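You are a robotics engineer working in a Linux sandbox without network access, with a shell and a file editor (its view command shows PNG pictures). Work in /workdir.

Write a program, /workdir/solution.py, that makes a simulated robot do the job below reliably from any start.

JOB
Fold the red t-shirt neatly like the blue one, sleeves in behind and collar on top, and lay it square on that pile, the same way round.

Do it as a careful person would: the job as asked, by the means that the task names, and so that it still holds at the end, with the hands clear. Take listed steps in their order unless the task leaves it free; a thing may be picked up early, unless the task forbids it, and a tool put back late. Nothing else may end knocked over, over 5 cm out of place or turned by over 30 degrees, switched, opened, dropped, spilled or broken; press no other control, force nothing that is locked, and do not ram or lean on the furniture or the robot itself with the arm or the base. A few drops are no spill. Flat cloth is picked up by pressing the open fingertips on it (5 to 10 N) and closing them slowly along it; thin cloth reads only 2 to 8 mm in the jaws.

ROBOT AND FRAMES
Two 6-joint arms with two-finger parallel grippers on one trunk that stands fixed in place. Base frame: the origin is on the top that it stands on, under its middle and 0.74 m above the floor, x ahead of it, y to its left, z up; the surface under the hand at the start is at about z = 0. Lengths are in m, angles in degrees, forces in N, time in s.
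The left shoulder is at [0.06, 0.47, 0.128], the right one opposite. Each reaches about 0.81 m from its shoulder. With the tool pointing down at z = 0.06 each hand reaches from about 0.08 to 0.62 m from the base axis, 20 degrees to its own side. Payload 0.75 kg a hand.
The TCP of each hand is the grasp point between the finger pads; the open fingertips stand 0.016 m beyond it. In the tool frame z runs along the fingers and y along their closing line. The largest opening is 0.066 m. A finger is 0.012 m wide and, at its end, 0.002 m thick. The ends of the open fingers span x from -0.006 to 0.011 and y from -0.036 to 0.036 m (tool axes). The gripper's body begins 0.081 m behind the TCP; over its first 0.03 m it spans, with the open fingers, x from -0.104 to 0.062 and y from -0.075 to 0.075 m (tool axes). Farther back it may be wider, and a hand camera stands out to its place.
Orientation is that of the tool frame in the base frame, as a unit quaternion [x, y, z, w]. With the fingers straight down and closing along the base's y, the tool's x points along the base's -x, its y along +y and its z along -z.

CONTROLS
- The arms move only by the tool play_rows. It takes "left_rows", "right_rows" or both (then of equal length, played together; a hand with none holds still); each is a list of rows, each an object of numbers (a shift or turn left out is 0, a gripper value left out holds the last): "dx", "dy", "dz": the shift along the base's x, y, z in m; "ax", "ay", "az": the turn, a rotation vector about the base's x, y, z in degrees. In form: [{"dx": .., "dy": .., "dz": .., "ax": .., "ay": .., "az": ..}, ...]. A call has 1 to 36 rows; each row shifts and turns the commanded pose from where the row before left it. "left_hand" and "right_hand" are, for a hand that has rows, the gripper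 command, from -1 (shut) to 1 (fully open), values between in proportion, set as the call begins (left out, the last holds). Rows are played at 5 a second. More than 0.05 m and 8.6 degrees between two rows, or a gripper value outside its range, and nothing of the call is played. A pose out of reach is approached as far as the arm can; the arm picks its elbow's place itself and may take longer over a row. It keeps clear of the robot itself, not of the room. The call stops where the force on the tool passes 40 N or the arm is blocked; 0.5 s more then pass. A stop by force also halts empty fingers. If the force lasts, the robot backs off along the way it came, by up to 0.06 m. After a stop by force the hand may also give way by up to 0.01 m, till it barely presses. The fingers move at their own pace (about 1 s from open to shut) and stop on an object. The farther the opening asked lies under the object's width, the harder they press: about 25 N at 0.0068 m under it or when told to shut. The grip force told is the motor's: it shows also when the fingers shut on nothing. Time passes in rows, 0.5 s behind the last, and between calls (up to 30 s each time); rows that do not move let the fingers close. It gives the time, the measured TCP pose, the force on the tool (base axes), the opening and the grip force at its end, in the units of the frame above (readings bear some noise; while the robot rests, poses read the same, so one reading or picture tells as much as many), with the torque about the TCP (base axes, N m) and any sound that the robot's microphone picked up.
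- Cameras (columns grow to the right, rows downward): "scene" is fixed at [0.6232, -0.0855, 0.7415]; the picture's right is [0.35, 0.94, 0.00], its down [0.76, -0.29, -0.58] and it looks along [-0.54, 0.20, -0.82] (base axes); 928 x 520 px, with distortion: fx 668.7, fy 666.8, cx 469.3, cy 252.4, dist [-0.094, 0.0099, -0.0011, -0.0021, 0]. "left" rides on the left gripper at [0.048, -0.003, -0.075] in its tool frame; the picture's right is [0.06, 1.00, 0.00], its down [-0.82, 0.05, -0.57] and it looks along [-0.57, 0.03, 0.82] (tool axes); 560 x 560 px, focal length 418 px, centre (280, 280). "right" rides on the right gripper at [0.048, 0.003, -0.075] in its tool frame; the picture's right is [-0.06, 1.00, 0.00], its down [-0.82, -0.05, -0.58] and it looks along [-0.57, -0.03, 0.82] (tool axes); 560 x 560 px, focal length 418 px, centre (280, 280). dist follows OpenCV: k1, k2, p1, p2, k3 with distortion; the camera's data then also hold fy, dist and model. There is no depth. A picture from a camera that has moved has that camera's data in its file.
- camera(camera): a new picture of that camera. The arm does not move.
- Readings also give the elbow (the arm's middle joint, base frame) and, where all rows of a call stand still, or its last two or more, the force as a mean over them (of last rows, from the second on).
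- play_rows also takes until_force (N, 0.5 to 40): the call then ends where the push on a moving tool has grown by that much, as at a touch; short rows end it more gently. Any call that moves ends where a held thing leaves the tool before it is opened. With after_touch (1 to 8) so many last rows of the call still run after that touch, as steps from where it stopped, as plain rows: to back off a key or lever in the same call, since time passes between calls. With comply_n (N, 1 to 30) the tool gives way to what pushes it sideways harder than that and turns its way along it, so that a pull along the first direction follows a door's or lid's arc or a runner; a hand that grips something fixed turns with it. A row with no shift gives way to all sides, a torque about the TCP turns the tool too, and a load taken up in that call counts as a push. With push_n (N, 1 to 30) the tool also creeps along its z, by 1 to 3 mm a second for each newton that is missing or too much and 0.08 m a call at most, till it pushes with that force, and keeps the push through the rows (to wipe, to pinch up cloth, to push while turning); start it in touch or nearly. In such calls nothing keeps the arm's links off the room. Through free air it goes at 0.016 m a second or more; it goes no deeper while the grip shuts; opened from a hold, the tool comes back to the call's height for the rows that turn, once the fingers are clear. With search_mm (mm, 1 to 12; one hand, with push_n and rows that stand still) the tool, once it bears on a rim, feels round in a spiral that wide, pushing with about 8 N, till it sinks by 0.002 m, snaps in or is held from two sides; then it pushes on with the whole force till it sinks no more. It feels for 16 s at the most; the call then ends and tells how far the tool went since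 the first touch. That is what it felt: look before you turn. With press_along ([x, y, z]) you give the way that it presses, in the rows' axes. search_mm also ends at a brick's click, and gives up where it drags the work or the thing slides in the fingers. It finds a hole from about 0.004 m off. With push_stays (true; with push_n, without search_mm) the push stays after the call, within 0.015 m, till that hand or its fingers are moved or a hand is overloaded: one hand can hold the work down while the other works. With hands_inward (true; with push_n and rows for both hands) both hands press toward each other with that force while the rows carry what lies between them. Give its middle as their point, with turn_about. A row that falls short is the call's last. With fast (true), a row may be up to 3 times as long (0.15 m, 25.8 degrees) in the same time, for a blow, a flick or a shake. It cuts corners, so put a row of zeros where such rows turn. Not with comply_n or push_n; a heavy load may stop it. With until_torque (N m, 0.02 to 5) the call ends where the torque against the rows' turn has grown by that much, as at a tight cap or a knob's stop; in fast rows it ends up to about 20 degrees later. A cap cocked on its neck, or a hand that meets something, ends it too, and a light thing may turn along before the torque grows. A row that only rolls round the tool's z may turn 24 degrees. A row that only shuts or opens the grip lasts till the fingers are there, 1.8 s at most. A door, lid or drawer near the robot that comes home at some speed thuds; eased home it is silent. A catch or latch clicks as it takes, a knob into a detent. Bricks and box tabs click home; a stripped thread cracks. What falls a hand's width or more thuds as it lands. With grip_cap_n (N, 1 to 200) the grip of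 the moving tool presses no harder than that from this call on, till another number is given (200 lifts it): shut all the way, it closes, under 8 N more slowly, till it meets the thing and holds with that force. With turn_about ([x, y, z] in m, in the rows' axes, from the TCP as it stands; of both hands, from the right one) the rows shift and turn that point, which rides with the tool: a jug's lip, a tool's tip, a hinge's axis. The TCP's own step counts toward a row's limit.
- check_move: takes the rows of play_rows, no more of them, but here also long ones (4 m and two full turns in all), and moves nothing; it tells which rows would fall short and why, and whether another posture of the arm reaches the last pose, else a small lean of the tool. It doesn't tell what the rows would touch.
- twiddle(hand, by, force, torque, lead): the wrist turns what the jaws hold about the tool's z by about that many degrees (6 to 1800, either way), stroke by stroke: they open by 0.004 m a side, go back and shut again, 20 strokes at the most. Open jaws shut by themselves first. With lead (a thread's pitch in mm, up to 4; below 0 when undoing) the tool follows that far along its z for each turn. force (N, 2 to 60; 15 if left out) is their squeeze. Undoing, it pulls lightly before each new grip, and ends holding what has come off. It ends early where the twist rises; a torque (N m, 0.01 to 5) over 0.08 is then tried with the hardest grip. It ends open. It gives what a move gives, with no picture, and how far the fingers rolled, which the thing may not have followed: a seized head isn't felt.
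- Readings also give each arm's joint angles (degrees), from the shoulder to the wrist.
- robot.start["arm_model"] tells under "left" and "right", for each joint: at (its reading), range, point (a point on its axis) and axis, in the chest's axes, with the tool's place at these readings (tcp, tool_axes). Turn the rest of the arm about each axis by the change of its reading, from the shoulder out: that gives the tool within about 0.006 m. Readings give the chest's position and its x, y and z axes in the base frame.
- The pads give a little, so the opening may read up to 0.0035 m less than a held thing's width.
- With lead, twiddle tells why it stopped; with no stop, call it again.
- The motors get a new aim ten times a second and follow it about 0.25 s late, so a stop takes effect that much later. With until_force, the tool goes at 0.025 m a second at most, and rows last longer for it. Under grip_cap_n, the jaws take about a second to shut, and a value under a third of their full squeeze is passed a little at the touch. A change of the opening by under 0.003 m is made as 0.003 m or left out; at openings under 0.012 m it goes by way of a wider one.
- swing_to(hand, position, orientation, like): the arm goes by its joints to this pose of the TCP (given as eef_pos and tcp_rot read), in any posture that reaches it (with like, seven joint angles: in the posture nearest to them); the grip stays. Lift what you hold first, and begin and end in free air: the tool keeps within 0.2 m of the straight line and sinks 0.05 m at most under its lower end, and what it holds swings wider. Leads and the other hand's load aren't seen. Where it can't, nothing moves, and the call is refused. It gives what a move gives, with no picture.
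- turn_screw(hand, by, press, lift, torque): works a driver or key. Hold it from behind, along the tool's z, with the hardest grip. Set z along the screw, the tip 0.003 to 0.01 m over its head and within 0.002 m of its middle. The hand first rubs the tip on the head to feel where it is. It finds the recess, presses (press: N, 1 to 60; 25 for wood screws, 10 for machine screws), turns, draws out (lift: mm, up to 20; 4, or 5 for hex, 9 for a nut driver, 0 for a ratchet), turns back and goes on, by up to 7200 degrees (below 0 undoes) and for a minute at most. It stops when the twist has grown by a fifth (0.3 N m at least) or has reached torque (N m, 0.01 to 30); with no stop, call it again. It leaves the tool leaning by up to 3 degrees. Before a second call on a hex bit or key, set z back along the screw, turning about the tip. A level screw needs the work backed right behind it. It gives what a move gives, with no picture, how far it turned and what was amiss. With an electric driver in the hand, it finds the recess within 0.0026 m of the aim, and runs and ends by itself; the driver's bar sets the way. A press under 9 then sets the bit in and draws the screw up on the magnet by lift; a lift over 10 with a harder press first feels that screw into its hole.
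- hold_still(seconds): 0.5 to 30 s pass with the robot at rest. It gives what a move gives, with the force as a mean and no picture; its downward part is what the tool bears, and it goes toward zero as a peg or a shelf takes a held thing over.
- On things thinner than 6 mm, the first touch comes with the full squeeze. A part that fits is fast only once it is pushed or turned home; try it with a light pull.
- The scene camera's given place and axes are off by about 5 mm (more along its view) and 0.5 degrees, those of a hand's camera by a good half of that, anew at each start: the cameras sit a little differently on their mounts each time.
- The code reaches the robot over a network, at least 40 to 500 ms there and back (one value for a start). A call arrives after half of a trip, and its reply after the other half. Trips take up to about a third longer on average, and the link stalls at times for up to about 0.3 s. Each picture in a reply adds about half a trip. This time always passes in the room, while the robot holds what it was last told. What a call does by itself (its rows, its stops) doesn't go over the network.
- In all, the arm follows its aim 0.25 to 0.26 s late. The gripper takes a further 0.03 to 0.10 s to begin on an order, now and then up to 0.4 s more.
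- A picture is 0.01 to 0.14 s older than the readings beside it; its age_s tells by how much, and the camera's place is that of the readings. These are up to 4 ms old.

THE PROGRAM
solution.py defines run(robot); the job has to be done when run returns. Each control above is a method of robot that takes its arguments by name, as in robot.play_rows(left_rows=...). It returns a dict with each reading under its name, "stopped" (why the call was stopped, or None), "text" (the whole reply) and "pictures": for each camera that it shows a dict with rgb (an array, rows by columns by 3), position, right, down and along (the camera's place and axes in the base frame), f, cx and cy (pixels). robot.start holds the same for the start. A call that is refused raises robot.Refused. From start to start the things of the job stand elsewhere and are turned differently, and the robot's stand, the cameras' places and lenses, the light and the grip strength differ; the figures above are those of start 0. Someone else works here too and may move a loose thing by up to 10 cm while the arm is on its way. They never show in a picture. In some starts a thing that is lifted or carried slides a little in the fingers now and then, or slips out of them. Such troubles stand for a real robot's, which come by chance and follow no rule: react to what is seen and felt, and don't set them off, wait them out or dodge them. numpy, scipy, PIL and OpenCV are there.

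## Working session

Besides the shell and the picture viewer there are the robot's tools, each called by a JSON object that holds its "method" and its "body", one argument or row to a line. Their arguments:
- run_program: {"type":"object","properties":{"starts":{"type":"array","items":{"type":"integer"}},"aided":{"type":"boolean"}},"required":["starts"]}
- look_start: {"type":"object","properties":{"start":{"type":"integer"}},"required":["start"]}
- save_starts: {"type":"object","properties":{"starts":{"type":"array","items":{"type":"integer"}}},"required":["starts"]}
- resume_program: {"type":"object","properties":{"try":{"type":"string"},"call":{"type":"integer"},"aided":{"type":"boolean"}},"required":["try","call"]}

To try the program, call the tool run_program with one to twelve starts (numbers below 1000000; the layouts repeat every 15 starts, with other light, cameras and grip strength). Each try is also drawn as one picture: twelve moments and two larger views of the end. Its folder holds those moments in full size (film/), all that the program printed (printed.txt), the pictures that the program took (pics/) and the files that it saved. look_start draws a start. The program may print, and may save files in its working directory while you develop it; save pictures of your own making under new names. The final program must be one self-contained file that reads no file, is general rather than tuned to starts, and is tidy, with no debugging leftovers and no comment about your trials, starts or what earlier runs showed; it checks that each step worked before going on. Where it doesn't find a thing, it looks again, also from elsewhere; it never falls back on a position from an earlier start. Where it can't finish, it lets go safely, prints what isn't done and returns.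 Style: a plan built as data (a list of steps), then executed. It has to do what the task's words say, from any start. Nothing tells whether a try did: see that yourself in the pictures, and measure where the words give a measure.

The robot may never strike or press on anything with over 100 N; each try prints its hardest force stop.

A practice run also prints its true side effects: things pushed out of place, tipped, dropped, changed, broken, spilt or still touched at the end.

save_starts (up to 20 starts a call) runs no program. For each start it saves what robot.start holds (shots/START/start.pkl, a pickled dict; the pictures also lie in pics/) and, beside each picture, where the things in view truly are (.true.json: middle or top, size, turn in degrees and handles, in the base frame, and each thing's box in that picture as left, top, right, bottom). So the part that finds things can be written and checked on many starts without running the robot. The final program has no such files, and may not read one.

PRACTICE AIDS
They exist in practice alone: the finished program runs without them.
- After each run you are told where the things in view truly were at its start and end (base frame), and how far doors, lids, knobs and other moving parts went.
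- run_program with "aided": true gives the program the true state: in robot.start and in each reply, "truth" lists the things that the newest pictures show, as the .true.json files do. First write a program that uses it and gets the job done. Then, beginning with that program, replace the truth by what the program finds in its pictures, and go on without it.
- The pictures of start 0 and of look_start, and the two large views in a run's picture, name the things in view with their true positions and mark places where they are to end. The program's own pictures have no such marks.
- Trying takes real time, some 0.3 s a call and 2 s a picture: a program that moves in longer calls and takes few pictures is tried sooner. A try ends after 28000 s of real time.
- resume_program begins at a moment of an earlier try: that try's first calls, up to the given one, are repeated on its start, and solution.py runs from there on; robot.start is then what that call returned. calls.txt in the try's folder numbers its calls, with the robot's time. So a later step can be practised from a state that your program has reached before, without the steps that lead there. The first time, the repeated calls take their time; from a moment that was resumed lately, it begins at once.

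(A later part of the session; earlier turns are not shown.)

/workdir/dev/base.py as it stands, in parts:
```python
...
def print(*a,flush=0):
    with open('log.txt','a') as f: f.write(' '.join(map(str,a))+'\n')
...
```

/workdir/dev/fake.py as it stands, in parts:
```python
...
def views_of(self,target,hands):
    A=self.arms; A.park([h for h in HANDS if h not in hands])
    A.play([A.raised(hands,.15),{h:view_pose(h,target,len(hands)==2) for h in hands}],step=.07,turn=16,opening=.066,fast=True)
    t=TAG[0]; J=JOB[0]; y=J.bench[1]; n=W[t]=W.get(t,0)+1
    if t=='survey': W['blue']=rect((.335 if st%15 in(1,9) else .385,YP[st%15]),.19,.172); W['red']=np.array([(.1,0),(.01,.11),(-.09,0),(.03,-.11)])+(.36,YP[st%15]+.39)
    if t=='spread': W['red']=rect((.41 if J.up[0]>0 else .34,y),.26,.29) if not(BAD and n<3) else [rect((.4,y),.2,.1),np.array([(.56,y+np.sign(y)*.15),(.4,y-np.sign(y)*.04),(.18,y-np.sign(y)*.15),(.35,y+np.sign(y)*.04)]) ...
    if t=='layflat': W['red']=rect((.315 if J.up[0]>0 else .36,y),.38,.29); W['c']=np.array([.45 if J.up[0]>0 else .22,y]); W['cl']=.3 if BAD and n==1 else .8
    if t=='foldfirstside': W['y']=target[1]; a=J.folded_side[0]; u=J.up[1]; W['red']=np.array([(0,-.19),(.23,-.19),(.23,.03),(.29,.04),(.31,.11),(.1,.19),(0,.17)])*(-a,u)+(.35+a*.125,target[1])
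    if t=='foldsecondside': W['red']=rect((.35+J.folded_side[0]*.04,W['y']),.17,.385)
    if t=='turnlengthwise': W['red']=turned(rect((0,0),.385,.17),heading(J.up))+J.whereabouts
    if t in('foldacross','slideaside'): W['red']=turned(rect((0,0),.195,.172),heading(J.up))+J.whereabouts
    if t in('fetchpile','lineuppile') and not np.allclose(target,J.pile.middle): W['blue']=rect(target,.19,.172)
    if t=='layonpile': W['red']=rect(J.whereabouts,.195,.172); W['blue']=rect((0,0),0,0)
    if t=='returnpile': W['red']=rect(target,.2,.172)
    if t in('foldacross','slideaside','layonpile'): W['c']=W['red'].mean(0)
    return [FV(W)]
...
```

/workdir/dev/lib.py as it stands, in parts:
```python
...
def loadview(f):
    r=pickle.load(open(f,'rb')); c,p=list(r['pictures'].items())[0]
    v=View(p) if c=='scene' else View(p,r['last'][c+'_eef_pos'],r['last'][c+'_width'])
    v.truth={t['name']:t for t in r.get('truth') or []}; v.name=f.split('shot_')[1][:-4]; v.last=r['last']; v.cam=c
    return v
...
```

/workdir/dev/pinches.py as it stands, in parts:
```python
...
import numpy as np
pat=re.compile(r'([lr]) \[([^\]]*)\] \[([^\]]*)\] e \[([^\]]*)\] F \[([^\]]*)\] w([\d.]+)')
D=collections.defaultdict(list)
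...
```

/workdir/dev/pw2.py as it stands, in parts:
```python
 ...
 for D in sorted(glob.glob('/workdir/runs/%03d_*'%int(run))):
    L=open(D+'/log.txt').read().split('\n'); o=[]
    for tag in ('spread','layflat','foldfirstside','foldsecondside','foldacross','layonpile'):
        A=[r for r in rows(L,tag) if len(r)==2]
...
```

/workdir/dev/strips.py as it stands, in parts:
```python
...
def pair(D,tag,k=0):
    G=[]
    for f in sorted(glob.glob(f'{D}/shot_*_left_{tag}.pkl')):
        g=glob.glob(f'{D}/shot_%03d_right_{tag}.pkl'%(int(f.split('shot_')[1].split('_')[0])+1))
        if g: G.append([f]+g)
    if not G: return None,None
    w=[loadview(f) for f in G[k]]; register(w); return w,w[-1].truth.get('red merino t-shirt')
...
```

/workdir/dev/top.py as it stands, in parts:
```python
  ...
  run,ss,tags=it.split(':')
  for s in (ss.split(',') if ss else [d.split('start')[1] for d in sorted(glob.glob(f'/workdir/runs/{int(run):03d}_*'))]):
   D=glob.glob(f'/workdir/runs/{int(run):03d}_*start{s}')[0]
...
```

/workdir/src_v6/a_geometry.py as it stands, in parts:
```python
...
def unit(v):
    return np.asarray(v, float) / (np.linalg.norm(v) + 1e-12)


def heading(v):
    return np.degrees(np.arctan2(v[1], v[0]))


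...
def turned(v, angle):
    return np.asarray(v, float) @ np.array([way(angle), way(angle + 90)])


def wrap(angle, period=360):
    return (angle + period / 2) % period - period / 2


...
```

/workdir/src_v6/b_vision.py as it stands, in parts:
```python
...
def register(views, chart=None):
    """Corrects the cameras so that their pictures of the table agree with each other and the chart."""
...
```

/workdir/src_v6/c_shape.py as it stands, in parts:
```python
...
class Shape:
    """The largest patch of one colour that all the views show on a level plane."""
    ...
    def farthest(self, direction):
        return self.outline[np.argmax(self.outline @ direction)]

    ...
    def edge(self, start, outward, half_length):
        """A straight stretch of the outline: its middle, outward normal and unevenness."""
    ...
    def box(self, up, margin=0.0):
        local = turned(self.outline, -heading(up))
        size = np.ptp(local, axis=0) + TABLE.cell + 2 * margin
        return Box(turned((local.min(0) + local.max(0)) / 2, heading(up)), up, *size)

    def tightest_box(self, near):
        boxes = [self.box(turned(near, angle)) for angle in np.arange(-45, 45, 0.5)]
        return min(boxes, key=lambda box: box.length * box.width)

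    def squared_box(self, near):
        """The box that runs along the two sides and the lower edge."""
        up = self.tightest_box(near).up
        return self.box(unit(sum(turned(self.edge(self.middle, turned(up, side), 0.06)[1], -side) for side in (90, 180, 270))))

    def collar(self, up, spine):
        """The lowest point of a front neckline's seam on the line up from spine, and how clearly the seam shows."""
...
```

View /workdir/pics/m.png

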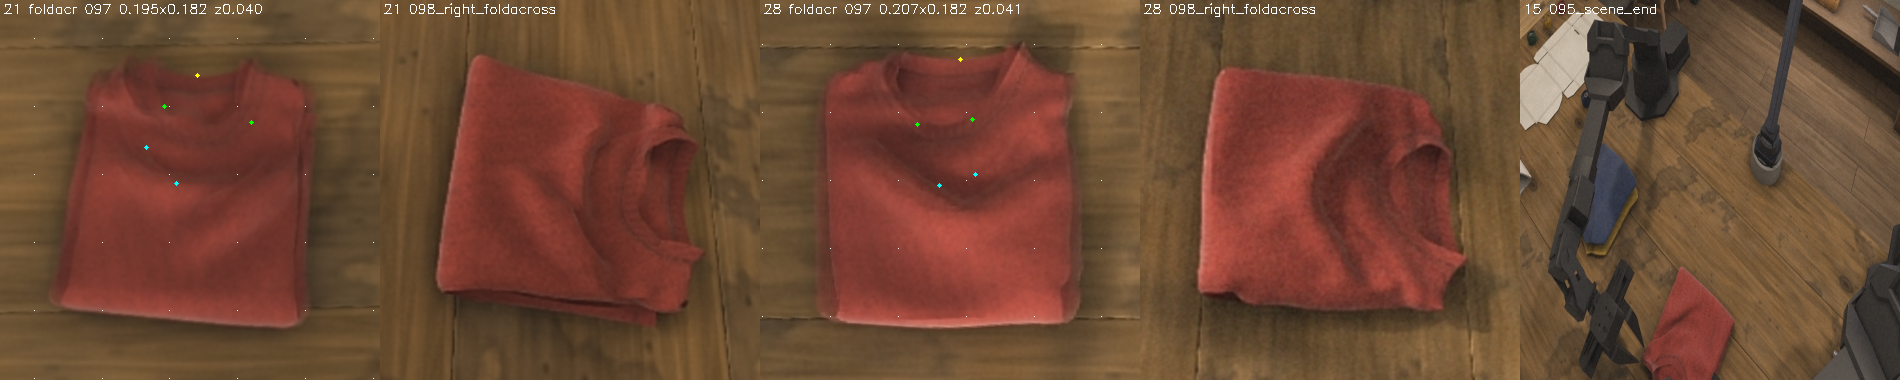

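```bash
cd /workdir/dev; cat lib.py | head -30; cat pw2.py; grep -h "has been moved" ../runs/01[4-8]*/log.txt ../runs/02*/log.txt -H | cut -c1-100; cat > skew.py <<'E'
from lib import *
import re
R=[]
def shape(D,tag,k,z):
    G=[]
    for f in sorted(glob.glob(f'{D}/shot_*_left_{tag}.pkl')):
        g=glob.glob(f'{D}/shot_%03d_right_{tag}.pkl'%(int(f.split('shot_')[1].split('_')[0])+1))
        if g: G.append([f]+g)
    return [loadview(f) for f in G[k]] if G else None
for run in sys.argv[1:]:
  for D in sorted(glob.glob(f'/workdir/runs/{int(run):03d}_*')):
    a=shape(D,'turnlengthwise',0,.01); b=shape(D,'foldacross',0,.015)
    if not(a and b): continue
    register(a+b); A=Shape(a,'red',.01); B=Shape(b,'red',.012); box=A.tightest_box(X); up=box.up
    mid=unit(sum(turned(A.edge(box.middle,turned(up,s),.12)[1],-s) for s in (90,-90)))
    sp=-B.edge(B.middle,-up,.06)[1]
    L=[l for l in open(D+'/log.txt') if 'foldacross #' in l and ' l [' in l and ' r [' in l]
    W=[list(map(float,re.findall(r' w([\d.]+)',l))) for l in L]; i=max(k for k,w in enumerate(W) if max(w)<12 and k<next(j for j,v in enumerate(W) if 15<v[0]<25))
    P=[np.array(x.split(),float) for x in re.findall(r' [lr] \[([^\]]*)\]',L[i])]; Q=[np.array(x.split(),float) for x in re.findall(r' [lr] \[([^\]]*)\]',L[i-3])]
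    r=[wrap(heading(sp)-heading(up)),wrap(heading(sp)-heading(mid)),W[i-2][0]-W[i-2][1],W[i][0]-W[i][1],1000*(P[0]-P[1])[:2]@up,1000*(Q[0]-Q[1])[:2]@up]
    R.append(r); print(D[-11:],np.round(r,1),flush=True)
R=np.array(R); print(R.mean(0).round(1),R.std(0).round(1)); print(np.corrcoef(R.T)[:2].round(2))
for j in (0,1):
    A=np.c_[R[:,2:],np.ones(len(R))]; c=np.linalg.lstsq(A,R[:,j],rcond=None)[0]; print(c.round(2),(R[:,j]-A@c).std())
E
timeout 560 python3 skew.py 17 18 20 22
```

```text
import glob,pickle,sys,time,json
for _f in sorted(glob.glob('/workdir/src/*.py')): exec(compile(open(_f).read(),_f,'exec'))
np.set_printoptions(precision=3,suppress=True,linewidth=170)
def loadview(f):
    r=pickle.load(open(f,'rb')); c,p=list(r['pictures'].items())[0]
    v=View(p) if c=='scene' else View(p,r['last'][c+'_eef_pos'],r['last'][c+'_width'])
    v.truth={t['name']:t for t in r.get('truth') or []}; v.name=f.split('shot_')[1][:-4]; v.last=r['last']; v.cam=c
    return v
def startviews(s):
    S=pickle.load(open(f'/workdir/shots/{s}/start.pkl','rb'))
    return {c:View(p) if c=='scene' else View(p,S[c+'_eef_pos'],S[c+'_width']) for c,p in S['pictures'].items()}
def show(ims,cols,labels=None,flip=True,scale=1):
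    o=[]
    for k,i in enumerate(ims):
        i=np.clip(i,0,255).astype(np.uint8)
        if i.ndim==2: i=np.dstack([i]*3)
        i=np.ascontiguousarray(i[::-1,::-1] if flip else i)
        if scale!=1: i=cv2.resize(i,None,fx=scale,fy=scale,interpolation=cv2.INTER_AREA if scale<1 else cv2.INTER_CUBIC)
        if labels: cv2.putText(i,labels[k],(3,13),0,.45,(255,255,255),1)
        o.append(i)
    while len(o)%cols: o.append(o[0]*0)
    cv2.imwrite('/workdir/pics/m.png',np.vstack([np.hstack(o[i:i+cols]) for i in range(0,len(o),cols)])[...,::-1])
def dot(im,g,xy,col=(0,255,0),r=2):
    p=(np.array(xy)[:2]-g.low)/g.cell; cv2.circle(im,(int(round(p[1])),int(round(p[0]))),r,col,-1)
def note(*a): pass
import sys; sys.path.insert(0,'/workdir/dev')
from cross import *
for run in sys.argv[1:]:
 for D in sorted(glob.glob('/workdir/runs/%03d_*'%int(run))):
    L=open(D+'/log.txt').read().split('\n'); o=[]
    for tag in ('spread','layflat','foldfirstside','foldsecondside','foldacross','layonpile'):
        A=[r for r in rows(L,tag) if len(r)==2]
        o.append(tag[:3]+tag[4]+' '+' ; '.join('%.1f %.1f'%(b['l'][2],b['r'][2]) for a,b in zip(A,A[1:]) if a['l'][2]>15>b['l'][2]))
    print(D.split('start')[1],' | '.join(o))
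../runs/020_start19/log.txt:[172] spread SETBACK something has been moved 
../runs/020_start19/log.txt:[239] spread SETBACK something has been moved 
017_start15 [-0.6 -1.4  0.3 -0.2 -2.1 -2.1]
017_start16 [-1.8 -1.8  1.  -1.8  0.   0.2]
017_start17 [-1.7 -1.2  0.3  0.5  4.  -2. ]
017_start18 [-3.1 -2.6  0.6  0.2  2.4 -1.7]
017_start19 [-0.5 -0.7 -1.6 -1.6 -3.9 -3.9]
017_start21 [ 1.9  3.  -0.6 -0.6  6.   1. ]
017_start22 [-0.1 -0.4  1.6  1.4  3.   3.1]
017_start23 [ 2.9  3.  -1.8  0.  -2.  -0.1]
017_start25 [-3.4 -2.3 -4.2 -1.7  0.6 -0.7]
017_start26 [ 0.5 -1.7 -3.3 -0.5  0.1 -4.7]
017_start27 [ 4.1  4.  -4.  -1.7 -0.  -0. ]
017_start29 [ 1.5  0.3 -0.6 -0.6  2.   1. ]
018_start30 [ 2.5  1.9 -0.6  2.2 -5.  -3.1]
018_start31 [ 1.8  1.9  0.4 -1.1 -2.1 -1.1]
018_start32 [-4.1 -4.6 -1.2 -0.9 -1.  -3. ]
018_start33 [-1.7 -2.3 -0.3  0.3 -2.8 -1.9]
018_start35 [-2.1 -5.   0.2  0.2 -2.  -0.9]
018_start36 [ 4.2  4.4 -2.1 -2.4  0.8  3.8]
018_start37 [ 1.2  1.7 -0.2 -0.3  1.9 -0. ]
018_start39 [ 1.2  1.   1.4 -1.2 -3.9 -5. ]
018_start40 [-5.7 -6.   2.4  2.1 -1.4 -0.2]
018_start41 [-2.3 -2.9 -1.6 -1.9 -1.9  1. ]
018_start43 [-2.7 -2.8 -4.  -3.5 -1.7  0.2]
018_start56 [ 1.3 -1.6  0.  -0.9 -4.4 -3.5]
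020_start15 [ 3.5  3.4 -2.1 -1.9 -8.8 -6.9]
020_start17 [-2.5 -2.  -0.1 -0.2 -2.  -0.9]
020_start18 [ 1.9  1.6 -0.2  0.  -2.8 -3.9]
020_start19 [ 1.   0.5 -0.9 -0.6 -6.2 -7.1]
020_start21 [ 4.4  3.8  1.5  0.  -0.9 -6.5]
020_start22 [ 0.6  0.7 -1.4 -1.3  6.4  5.8]
020_start24 [-3.7 -4.1  3.1 -0.6 -8.3 -0.6]
020_start25 [-2.  -2.2 -4.5 -0.5  2.7 -4.5]
020_start26 [ 3.1  2.4  3.   0.  -6.1 -4.1]
020_start28 [-1.3 -2.1  4.8  1.   3.1 -5.9]
020_start29 [-1.4 -2.2 -4.  -3.1  6.2  6.3]
020_start41 [-1.3 -1.5 -2.8 -1.9  1.4  2.4]
022_start21 [-1.4 -1.6 -1.8 -2.1  2.  -7.7]
022_start28 [-2.8 -1.2  0.6  0.7  6.2 -4. ]
[-0.2 -0.5 -0.6 -0.6 -0.5 -1.6] [2.5 2.6 2.1 1.3 3.8 3.3]
[[ 1.    0.94 -0.07 -0.08 -0.18 -0.1 ]
 [ 0.94  1.   -0.09 -0.1  -0.06 -0.05]]
[-0.11 -0.08 -0.11 -0.04 -0.47] 2.477469413575478
[-0.09 -0.14 -0.03 -0.05 -0.78] 2.577997034447154
```

```bash
cd /workdir/dev; cat > stick.py <<'E'
from lib import *
def shape(D,tag,k):
    G=[]
    for f in sorted(glob.glob(f'{D}/shot_*_left_{tag}.pkl')):
        g=glob.glob(f'{D}/shot_%03d_right_{tag}.pkl'%(int(f.split('shot_')[1].split('_')[0])+1))
        if g: G.append([f]+g)
    return [loadview(f) for f in G[k]] if len(G)>k else None
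def stick(S):
    box=S.squared_box(X); o=[]
    for a in (90,180,270):
        d=turned(box.up,a); p=S.edge(box.middle,d,.06)[0]; o.append(1000*(S.farthest(d)-p)@d)
    c,cl=S.collar(box.up,box.middle)
    return '%s %3.0fx%3.0f f%.2f c%3.0f %.2f'%(np.round(o).astype(int),1000*box.length,1000*box.width,S.area/box.length/box.width,1000*(c-box.middle)@turned(box.up,90),cl)
for run in sys.argv[1:]:
  for D in sorted(glob.glob(f'/workdir/runs/{int(run):03d}_*')):
    o=[]
    for tag,k,z in (('foldacross',0,.015),('slideaside',0,.015),('layonpile',1,.056)):
        v=shape(D,tag,k)
        if v: register(v); o.append(stick(Shape(v,'red',z)))
    print(D[-11:],' | '.join(o),flush=True)
E
timeout 560 python3 stick.py 18 20 22
```

```text
018_start30 [5 3 5] 184x188 f0.89 c -6 0.59 | [4 2 4] 187x189 f0.89 c  4 0.83 | [2 2 2] 192x183 f0.93 c -6 0.80
018_start31 [6 2 2] 184x177 f0.88 c  3 0.71 | [4 3 3] 186x178 f0.86 c  4 0.72 | [5 2 2] 189x180 f0.90 c  1 0.78
018_start32 [4 2 4] 186x186 f0.87 c-21 0.66 | [5 2 4] 192x185 f0.85 c -7 0.70 | [3 2 2] 194x185 f0.89 c-11 0.77
018_start33 [7 3 7] 206x179 f0.83 c -7 0.43 | [8 3 4] 206x174 f0.85 c-11 0.49 | [1 2 1] 202x175 f0.92 c -2 0.71
018_start35 [3 2 4] 187x165 f0.87 c -1 0.60 | [4 2 5] 186x167 f0.85 c  1 0.60 | [4 2 2] 188x169 f0.89 c -4 0.73
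018_start36 [7 2 5] 196x173 f0.84 c -0 0.51 | [5 2 3] 199x171 f0.83 c-11 0.48 | [8 3 3] 198x181 f0.84 c -8 0.69
018_start37 [4 2 3] 187x166 f0.89 c  3 0.70 | [5 0 9] 186x168 f0.86 c 10 0.71 | [2 1 3] 189x164 f0.90 c  3 0.73
018_start39 [3 2 2] 194x178 f0.89 c  1 0.63 | [4 1 2] 193x181 f0.88 c -1 0.63 | [2 1 2] 196x181 f0.90 c -0 0.75
018_start40 [4 4 5] 199x176 f0.83 c-24 0.41 | [5 4 5] 203x176 f0.82 c-31 0.36 | [2 3 3] 199x183 f0.89 c-15 0.69
018_start41 [1 2 3] 190x174 f0.90 c 30 0.64 | [2 3 4] 191x173 f0.90 c 23 0.62 | [5 2 4] 189x183 f0.88 c 27 0.73
018_start43 [3 2 2] 199x181 f0.88 c-13 0.70 | [4 2 2] 201x183 f0.86 c-11 0.70 | [5 0 4] 191x193 f0.89 c-14 0.74
018_start56 [2 2 3] 196x194 f0.90 c 20 0.74 | [3 2 6] 194x196 f0.89 c 27 0.63 | [3 4 5] 198x200 f0.88 c 35 0.66
020_start15 [2 4 2] 177x167 f0.91 c-11 0.73 | [3 3 2] 183x170 f0.89 c -4 0.70 | [1 1 5] 182x174 f0.91 c -2 0.68
020_start17 [3 1 4] 198x178 f0.89 c  6 0.65 | [4 2 4] 201x179 f0.87 c  7 0.65 | [3 1 4] 197x180 f0.89 c  4 0.67
020_start18 [4 1 1] 189x175 f0.91 c-14 0.62 | [3 1 2] 193x177 f0.89 c  0 0.64 | [4 3 4] 192x185 f0.87 c -3 0.73
020_start19 [4 1 2] 195x171 f0.87 c -8 0.60 | [4 1 3] 190x173 f0.87 c  0 0.65 | [4 2 2] 188x180 f0.89 c-11 0.65
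020_start21 [9 3 3] 198x166 f0.86 c -1 0.64 | [12  3  7] 205x168 f0.81 c  5 0.48 | [3 2 3] 197x169 f0.89 c  4 0.75
020_start22 [4 1 2] 193x172 f0.88 c-11 0.67 | [5 2 1] 198x167 f0.88 c -3 0.63 | [5 1 5] 195x181 f0.86 c -4 0.78
020_start24 [6 4 1] 193x175 f0.87 c  2 0.65 | [3 2 2] 188x173 f0.89 c  7 0.58 | [5 2 8] 193x182 f0.86 c  0 0.73
020_start25 [1 2 6] 185x168 f0.91 c-25 0.58 | [2 4 3] 197x167 f0.87 c-18 0.49 | [5 2 7] 193x185 f0.87 c-15 0.76
020_start26 [4 1 3] 191x185 f0.87 c -7 0.53 | [5 2 5] 196x184 f0.86 c  7 0.54 | [5 1 4] 191x190 f0.88 c  7 0.66
020_start28 [5 3 6] 199x185 f0.86 c-12 0.73 | [5 3 4] 204x184 f0.85 c  9 0.67 | [4 0 3] 199x184 f0.88 c -6 0.70
020_start29 [4 3 3] 177x174 f0.90 c -1 0.67 | [6 4 4] 179x174 f0.88 c -1 0.48 | [6 1 2] 192x180 f0.88 c-11 0.65
020_start41 [4 2 3] 196x206 f0.86 c  8 0.65 | [7 2 4] 199x210 f0.84 c  7 0.64
022_start15 
022_start16 
022_start18 
022_start19 
022_start20 
022_start21 [7 1 8] 195x183 f0.85 c  1 0.61
022_start23 
022_start24 
022_start26 
022_start27 
022_start28 [1 1 2] 206x183 f0.91 c -0 0.48
022_start29 
```

```bash
cd /workdir && wc -l src/* && cat src/a_geometry.py src/b_vision.py src/c_shape.py
```

```text
  141 src/a_geometry.py
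  177 src/b_vision.py
   92 src/c_shape.py
  206 src/d_arms.py
   81 src/e_carry.py
  494 src/f_job.py
   64 src/g_plan.py
 1255 total
"""Spreads the red t-shirt, folds it like the blue one and lays it on that pile."""
import collections
import contextlib
import itertools

import cv2
import numpy as np
from scipy.optimize import least_squares
from scipy.spatial.transform import Rotation


class Trouble(Exception):
    """A step did not have the result that it should have."""


class Missed(Trouble):
    """A step broke off without harm and can simply be begun again."""


def expect(condition, complaint, kind=Trouble):
    if not condition:
        raise kind(complaint)


# ---------------------------------------------------------------- plane geometry

X, Y = np.eye(2)


def unit(v):
    return np.asarray(v, float) / (np.linalg.norm(v) + 1e-12)


def heading(v):
    return np.degrees(np.arctan2(v[1], v[0]))


def way(angle):
    return np.array([np.cos(np.radians(angle)), np.sin(np.radians(angle))])


def turned(v, angle):
    return np.asarray(v, float) @ np.array([way(angle), way(angle + 90)])


def wrap(angle, period=360):
    return (angle + period / 2) % period - period / 2


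# ---------------------------------------------------------------- the arms
# A pose is [x, y, z, yaw, lean x, lean y] of the fingertips. At yaw 0 the jaws close
# along y; the lean, in degrees from straight down, is the way that the fingers point.

HANDS = ("left", "right")
SIDE = {"left": 1, "right": -1}
SHOULDER = {hand: np.array([0.06, 0.47 * SIDE[hand], 0.128]) for hand in HANDS}
UPPER_ARM, FOREARM, WIDE_OPEN, TRUNK_RADIUS = 0.306, 0.3, 0.066, 0.04
WRIST, TCP, FINGERTIP = np.array([(0, 0, -0.2), (0, 0, 0), (0.002, 0, 0.016)])  # in the tool frame
DOWN = Rotation.from_quat([0, 1, 0, 0])
GRIPPER_BALLS = np.array([
    (0, 0, -0.02, 0.015), (0, 0, -0.055, 0.028), (0, 0.055, -0.09, 0.028), (0, -0.055, -0.09, 0.028),
    (0, 0, -0.1, 0.038), (-0.078, 0, -0.1, 0.034), (0.048, 0, -0.085, 0.018),
    (0, 0, -0.15, 0.038), (0, 0, -0.2, 0.042)])


def leaning(lean):
    return Rotation.from_rotvec([lean[1], -lean[0], 0], degrees=True)


def attitude(pose):
    return leaning(pose[4:]) * Rotation.from_euler("z", pose[3], degrees=True) * DOWN


def on_tool(pose, points):
    return pose[:3] + attitude(pose).apply(points - FINGERTIP)


def as_pose(hand, tcp, rotation):
    along = rotation.apply([0, 0, 1])
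    lean = unit(along[:2]) * np.degrees(np.arccos(np.clip(-along[2], -1, 1)))
    yaw = heading((leaning(lean).inv() * rotation).apply([-1, 0, 0]))
    out = heading(tcp + rotation.apply(WRIST) - SHOULDER[hand])
    return np.r_[tcp + rotation.apply(FINGERTIP), out + wrap(yaw - out), lean]


def shifted(pose, across=(0, 0), up=0.0):
    return pose + np.r_[across, up, 0, 0, 0]


def posture(hand, pose):
    """Wrist and elbow as seen from the shoulder, the wrist's bend (down, sideways) and its roll."""
    wrist = on_tool(pose, WRIST) - SHOULDER[hand]
    out = heading(wrist)
    span = np.clip(np.linalg.norm(wrist), 0.05, UPPER_ARM + FOREARM - 1e-6)
    slope = np.arctan2(np.hypot(*wrist[:2]), wrist[2])
    slope += np.arccos((FOREARM ** 2 + span ** 2 - UPPER_ARM ** 2) / (2 * FOREARM * span))
    forearm = Rotation.from_euler("ZY", [np.radians(out), slope])
    twist, pitch, roll = (forearm.inv() * attitude(pose)).as_euler("ZYZ", degrees=True)
    roll = out - pose[3] + wrap(roll - out + pose[3])
    return wrist, wrist - forearm.apply([0, 0, FOREARM]), pitch * way(twist), roll


def strain(hand, pose):
    """1 where the pose lies too far out for the arm, -1 where too near or the wrist too straight, else 0."""
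    wrist, _, bend, _ = posture(hand, pose)
    if np.linalg.norm(wrist) > 0.586 or np.linalg.norm(bend) > 118:
        return 1
    straight = bend[0] + 0.3 * abs(bend[1]) < 16
    return -1 if straight or np.hypot(*wrist[:2]) < (0.23 if wrist[2] < 0.25 else 0.1) else 0


def meets_trunk(pose):
    centres = on_tool(pose, GRIPPER_BALLS[:, :3])
    return (np.hypot(*centres[:, :2].T) - GRIPPER_BALLS[:, 3]).min() < TRUNK_RADIUS


def within_reach(hand, pose):
    """The pose, leant and rolled as little as the arm needs to get there."""
    pose = np.array(pose, float)
    out = unit(pose[:2] - SHOULDER[hand][:2])
    for _ in range(90):
        need = strain(hand, pose) * out - meets_trunk(pose) * X
        if not need.any():
            break
        pose[4:] += need
    roll = posture(hand, pose)[3]
    pose[3] += roll - np.clip(roll, -165, 165)
    return pose


def arm_balls(hand, pose):
    """Centres and radii of balls that cover the gripper and the forearm."""
    wrist, elbow, _, _ = posture(hand, pose)
    forearm = SHOULDER[hand] + np.linspace(wrist, elbow, 7)[1:]
    centres = np.vstack([on_tool(pose, GRIPPER_BALLS[:, :3]), forearm])
    return centres, np.r_[GRIPPER_BALLS[:, 3], [0.04] * len(forearm)]


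def gap_between(poses):
    (a, ra), (b, rb) = (arm_balls(hand, poses[hand]) for hand in HANDS)
    return (np.linalg.norm(a[:, None] - b, axis=2) - ra[:, None] - rb).min()
# ---------------------------------------------------------------- pictures

class Grid:
    """A level raster in the base frame: rows run along x, columns along y."""

    def __init__(self, low, high, cell):
        self.low, self.cell = np.array(low, float), cell
        self.shape = tuple(np.round((np.array(high) - self.low) / cell).astype(int))
        self.xy = self.low + cell * np.moveaxis(np.indices(self.shape), 0, -1)

    def place(self, index):
        return self.low + self.cell * np.asarray(index)

    def sample(self, image, xy):
        index = np.round((np.asarray(xy) - self.low) / self.cell).astype(int)
        index = np.clip(index, 0, np.array(self.shape) - 1)
        return image[index[..., 0], index[..., 1]]


TABLE = Grid((0.0, -0.85), (0.75, 0.85), 0.002)


def blur(image, sigma):
    return cv2.GaussianBlur(np.asarray(image, np.float32), (0, 0), sigma)


def morph(mask, operation, radius):
    disc = cv2.getStructuringElement(cv2.MORPH_ELLIPSE, (2 * radius + 1,) * 2)
    return cv2.morphologyEx(mask.astype(np.uint8), operation, disc) > 0


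def blur_within(image, mask, sigma):
    return blur(image * mask, sigma) / (blur(mask, sigma) + 1e-6)


def finger_zone(shape, opening):
    """The part of a hand camera's picture in which its own fingers can show."""
    zone = np.zeros(shape, np.uint8)
    rim = np.array([(-600, 330), (160, 125), (195, 240), (85, 560), (-600, 560)], float)
    rim[:, 0] += (WIDE_OPEN - opening) / 2 * np.array([0, 4300, 4500, 11000, 0])
    for outline in (rim, rim * (-1, 1) + (560, 0)):
        cv2.fillPoly(zone, [np.round(outline * shape[0] / 560).astype(np.int32)], 1)
    return zone > 0


class View:
    """A picture, its colour classes and its camera, whose pose can be corrected."""

    def __init__(self, picture, tcp=None, opening=WIDE_OPEN):
        self.rgb = np.asarray(picture["rgb"], np.float32)
        self.position = np.array(picture["position"], float)
        self.axes = np.array([picture[key] for key in ("right", "down", "along")], float)
        self.focal = np.array([picture["f"], picture.get("fy") or picture["f"]])
        self.centre = np.array([picture["cx"], picture["cy"]])
        self.lens = np.array([0] * 5 if picture.get("dist") is None else picture["dist"][:5], float)
        self.fix = np.zeros(6)
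        fingers = np.zeros(self.rgb.shape[:2], bool)
        if tcp is None:
            self.pivot, self.doubt = self.position, np.repeat([np.radians(0.3), 0.004], 3)
        else:
            self.pivot, self.doubt = np.array(tcp, float), np.repeat([np.radians(3), 0.005], 3)
            fingers = finger_zone(fingers.shape, opening)
        self.light = np.log(self.rgb.mean(2) + 4)
        red, green, blue = np.moveaxis(np.log(blur(self.rgb, 1.2) + 4), 2, 0)
        warm, yellow = red - green, green - blue
        brown = ~fingers & (warm > 0.1) & (warm < 0.45) & (yellow > 0.2) & (yellow < 0.7)
        if brown.mean() > 0.02:  # the table top serves as the white balance
            warm, yellow = warm - np.median(warm[brown]) + 0.25, yellow - np.median(yellow[brown]) + 0.39
        red = (warm - yellow > 0.22) & (warm > 0.42) & (yellow < 0.32)
        wood = (abs(warm - 0.25) < 0.13) & (abs(yellow - 0.39) < 0.19)
        blue = (yellow < 0) & (warm + yellow < -0.06)
        self.clear = ~morph(morph(fingers & ~(red | wood | blue), cv2.MORPH_OPEN, 6), cv2.MORPH_DILATE, 6)
        self.red, self.wood, self.blue = (mask & self.clear for mask in (red, wood, blue))

    def camera(self, fix=None):
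        fix = self.fix if fix is None else fix
        turn = Rotation.from_rotvec(fix[:3])
        return self.pivot + turn.apply(self.position - self.pivot) + fix[3:], turn.apply(self.axes)

    def distort(self, p):
        k1, k2, p1, p2, k3 = self.lens
        x, y = p[..., 0], p[..., 1]
        r = np.minimum(x * x + y * y, 2)
        gain = 1 + r * (k1 + r * (k2 + r * k3))
        return np.stack([x * gain + 2 * p1 * x * y + p2 * (r + 2 * x * x),
                         y * gain + 2 * p2 * x * y + p1 * (r + 2 * y * y)], -1)

    def pixels(self, xy, z=0.0):
        position, axes = self.camera()
        seen = (np.asarray(xy) - position[:2]) @ axes[:, :2].T + (z - position[2]) * axes[:, 2]
        flat = np.clip(seen[..., :2] / np.maximum(seen[..., 2:], 1e-6), -3, 3)
        return self.centre + self.focal * (self.distort(flat) if self.lens.any() else flat)

    def ground(self, pixels, z=0.0, fix=None):
        position, axes = self.camera(fix)
        flat = bent = (np.asarray(pixels, float) - self.centre) / self.focal
        for _ in range(5 if self.lens.any() else 0):
            flat = flat + bent - self.distort(flat)
        rays = flat @ axes[:2] + axes[2]
        return position[:2] + rays[..., :2] * (z - position[2]) / np.minimum(rays[..., 2:], -1e-3)

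    def aim(self):
        """The place on the table that shows where there is the most room between the fingers."""
        row = int(0.66 * len(self.clear))
        return self.ground((np.flatnonzero(self.clear[row]).mean(), row))

    def from_above(self, layers, grid=TABLE, z=0.0):
        """The named layers as seen on the level plane at height z."""
        where = self.pixels(grid.xy, z).astype(np.float32)
        images = []
        for layer in (getattr(self, name) for name in layers):
            image = cv2.remap(layer.astype(np.float32), where, None, cv2.INTER_LINEAR)
            images.append(image > 0.5 if layer.dtype == bool else image)
        return images

    def grain(self):
        """The pattern of the bare table top, zero elsewhere."""
        light, wood = self.from_above(("light", "wood"))
        wood = morph(morph(wood, cv2.MORPH_CLOSE, 2), cv2.MORPH_ERODE, 5)
        return np.tanh((blur_within(light, wood, 1.2) - blur_within(light, wood, 6)) / 0.08) * wood


def matches(a, b, search, size):
    """Places that show the same patch of table in two grain pictures."""
    a, b = (np.pad(image, search) for image in (a, b))
    found = []
    for i, j in itertools.product(*(range(search, n - search - size, size // 2) for n in a.shape)):
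        patch = a[i:i + size, j:j + size]
        window = b[i - search:i + size + search, j - search:j + size + search]
        if min(np.count_nonzero(patch), np.count_nonzero(window)) < 0.6 * size ** 2:
            continue
        energy = cv2.matchTemplate(window ** 2, (patch != 0).astype(np.float32), cv2.TM_CCORR)
        own = (patch ** 2).sum()
        score = cv2.matchTemplate(window, patch, cv2.TM_CCORR) / np.sqrt(own * np.maximum(energy, own / 4))
        _, best, _, (c, r) = cv2.minMaxLoc(score)
        if best < 0.5 or not (0 < r < 2 * search and 0 < c < 2 * search):
            continue
        before, after = np.array([score[r - 1, c], score[r, c - 1]]), np.array([score[r + 1, c], score[r, c + 1]])
        sharpness = 2 * best - before - after
        if sharpness.min() > 0.015:
            here = np.array([i, j]) - search + (size - 1) / 2
            found.append((here, here + (r, c) - search + (after - before) / (2 * sharpness)))
    if len(found) < 6:
        return None
    here, there = (TABLE.place(side) for side in zip(*found))
    _, agree = cv2.estimateAffine2D(here, there, ransacReprojThreshold=0.003 + search * 0.0001)
    agree = agree.ravel() > 0
    return (here[agree], there[agree]) if agree.sum() >= 6 else None


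def register(views, chart=None):
    """Corrects the cameras so that their pictures of the table agree with each other and the chart."""
    doubt = np.array([view.doubt for view in views])
    expected = (np.array([view.fix for view in views]) / doubt).ravel()
    ties = []

    def misfit(x):
        fixes = x.reshape(-1, 6) * doubt
        parts = [x - expected]
        for i, here, j, there in ties:
            gap = views[i].ground(here, fix=fixes[i])
            gap -= views[j].ground(there, fix=fixes[j]) if j < len(views) else there
            parts.append(np.arcsinh(gap.ravel() / 0.001) / 2)
        return np.concatenate(parts)

    for search, size in ((55, 56), (16, 48), (6, 40)):
        grains = [view.grain() for view in views] + ([] if chart is None else [chart])
        ties.clear()
        for i, j in itertools.combinations(range(len(grains)), 2):
            pairs = matches(grains[i], grains[j], search, size)
            if pairs:
                ties.append((i, views[i].pixels(pairs[0]), j, views[j].pixels(pairs[1]) if j < len(views) else pairs[1]))
        if ties:
            first = (np.array([view.fix for view in views]) / doubt).ravel()
            for view, fix in zip(views, least_squares(misfit, first, method="lm").x.reshape(-1, 6) * doubt):
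                view.fix = fix
    return [sum(len(tie[1]) for tie in ties if k in (tie[0], tie[2])) for k in range(len(views))]
class Box(collections.namedtuple("Box", "middle up length width")):
    def beyond(self, points):
        """How far points lie outside the box."""
        return (abs(turned(points - self.middle, -heading(self.up))) - np.array(self[2:]) / 2).max(-1)


class Shape:
    """The largest patch of one colour that all the views show on a level plane."""

    def __init__(self, views, colour, z):
        self.views, self.colour, self.z = views, colour, z
        coloured, clear = np.swapaxes([view.from_above((colour, "clear"), z=z) for view in views], 0, 1)
        mask = morph(morph(clear.any(0) & (coloured | ~clear).all(0), cv2.MORPH_CLOSE, 1), cv2.MORPH_OPEN, 1)
        rims = cv2.findContours(mask.astype(np.uint8), cv2.RETR_EXTERNAL, cv2.CHAIN_APPROX_NONE)[0]
        rim = max(rims, key=cv2.contourArea, default=np.zeros((1, 1, 2), np.int32))
        self.mask = cv2.drawContours(np.zeros(TABLE.shape, np.uint8), [rim], 0, 1, cv2.FILLED) > 0
        self.outline = TABLE.place(rim[:, 0, ::-1])
        self.area = self.mask.sum() * TABLE.cell ** 2
        self.middle = TABLE.xy[self.mask].mean(0)
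        self.found = self.area > 0.008
        self.unseen = TABLE.xy[morph(self.mask, cv2.MORPH_DILATE, 2) & ~clear.any(0)]
        self.whole = self.found and not len(self.unseen)

    def has_moved(self, view):
        """Whether a close view shows the patch elsewhere."""
        coloured, wood, clear = view.from_above((self.colour, "wood", "clear"), z=self.z)
        wrong = coloured & ~morph(self.mask, cv2.MORPH_DILATE, 8) | wood & morph(self.mask, cv2.MORPH_ERODE, 8)
        near = clear & (np.linalg.norm(TABLE.xy - view.pivot[:2], axis=2) < 0.09)
        note("moved", (wrong & near).sum() / max(1, near.sum()))
        return (wrong & near).sum() > 0.07 * near.sum()

    def farthest(self, direction):
        return self.outline[np.argmax(self.outline @ direction)]

    def farthest_from(self, point):
        return self.outline[np.argmax(np.linalg.norm(self.outline - point, axis=1))]

    def rim_from(self, start, direction):
        """Where a ray from inside last leaves the shape."""
        ray = start + np.arange(0, 0.5, 0.001)[:, None] * direction
        return ray[max(np.flatnonzero(TABLE.sample(self.mask, ray)), default=0)]

    def edge(self, start, outward, half_length):
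        """A straight stretch of the outline: its middle, outward normal and unevenness."""
        across = turned(outward, 90)
        stations = np.linspace(-half_length, half_length, 25)
        depth = np.array([(self.rim_from(start + across * s, outward) - start) @ outward for s in stations])
        slope = np.sort((depth[12:] - depth[:13]) / half_length)[2:-2].mean()
        level = depth - slope * stations
        return start + outward * np.median(level), unit(outward - slope * across), np.ptp(level)

    def inside_tip(self, tip, depth):
        """The point that lies so far inside a tip of the outline."""
        cells = TABLE.xy[self.mask]
        return tip + depth * unit(cells[np.linalg.norm(cells - tip, axis=1) < 0.035].mean(0) - tip)

    def box(self, up, margin=0.0):
        local = turned(self.outline, -heading(up))
        size = np.ptp(local, axis=0) + TABLE.cell + 2 * margin
        return Box(turned((local.min(0) + local.max(0)) / 2, heading(up)), up, *size)

    def tightest_box(self, near):
        boxes = [self.box(turned(near, angle)) for angle in np.arange(-45, 45, 0.5)]
        return min(boxes, key=lambda box: box.length * box.width)

    def squared_box(self, near):
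        """The box that runs along the two sides and the lower edge."""
        up = self.tightest_box(near).up
        return self.box(unit(sum(turned(self.edge(self.middle, turned(up, side), 0.06)[1], -side) for side in (90, 180, 270))))

    def collar(self, up, spine):
        """The lowest point of a front neckline's seam on the line up from spine, and how clearly the seam shows."""
        grid = Grid(self.outline.min(0) - 0.01, self.outline.max(0) + 0.01, 0.001)
        allowed = TABLE.sample(self.mask, grid.xy + up * 0.027) & ~TABLE.sample(self.mask, grid.xy + up * 0.07)
        allowed &= abs((grid.xy - spine) @ turned(up, 90)) < 0.04
        best = (self.middle, 0.0)
        for view in self.views:
            light, cloth = view.from_above(("light", self.colour), grid, self.z)
            cloth = morph(morph(cloth, cv2.MORPH_CLOSE, 3) & TABLE.sample(self.mask, grid.xy), cv2.MORPH_ERODE, 4)
            if not cloth.any():
                continue
            dark = blur_within(light, cloth, 3) - blur_within(light, cloth, 1.2)
            dark = np.tanh(dark / (3 * np.median(abs(dark[cloth])) + 1e-6)).astype(np.float32) * cloth
            for radius, swing in itertools.product((0.046, 0.052, 0.058, 0.064), (-10, 0, 10)):
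                arc = (turned(up, swing) - way(heading(up) + swing + np.linspace(-60, 60, 200)).T) * radius
                kernel = np.zeros((141, 141), np.float32)
                np.add.at(kernel, tuple(np.round(70 + arc / grid.cell).astype(int).T), 1 / len(arc))
                score = cv2.filter2D(dark, -1, kernel, borderType=cv2.BORDER_CONSTANT) * allowed
                if score.max() > best[1]:
                    apex = grid.place(np.unravel_index(score.argmax(), score.shape))
                    best = (apex + (turned(up, swing) - up) * radius, score.max())
        return best
```

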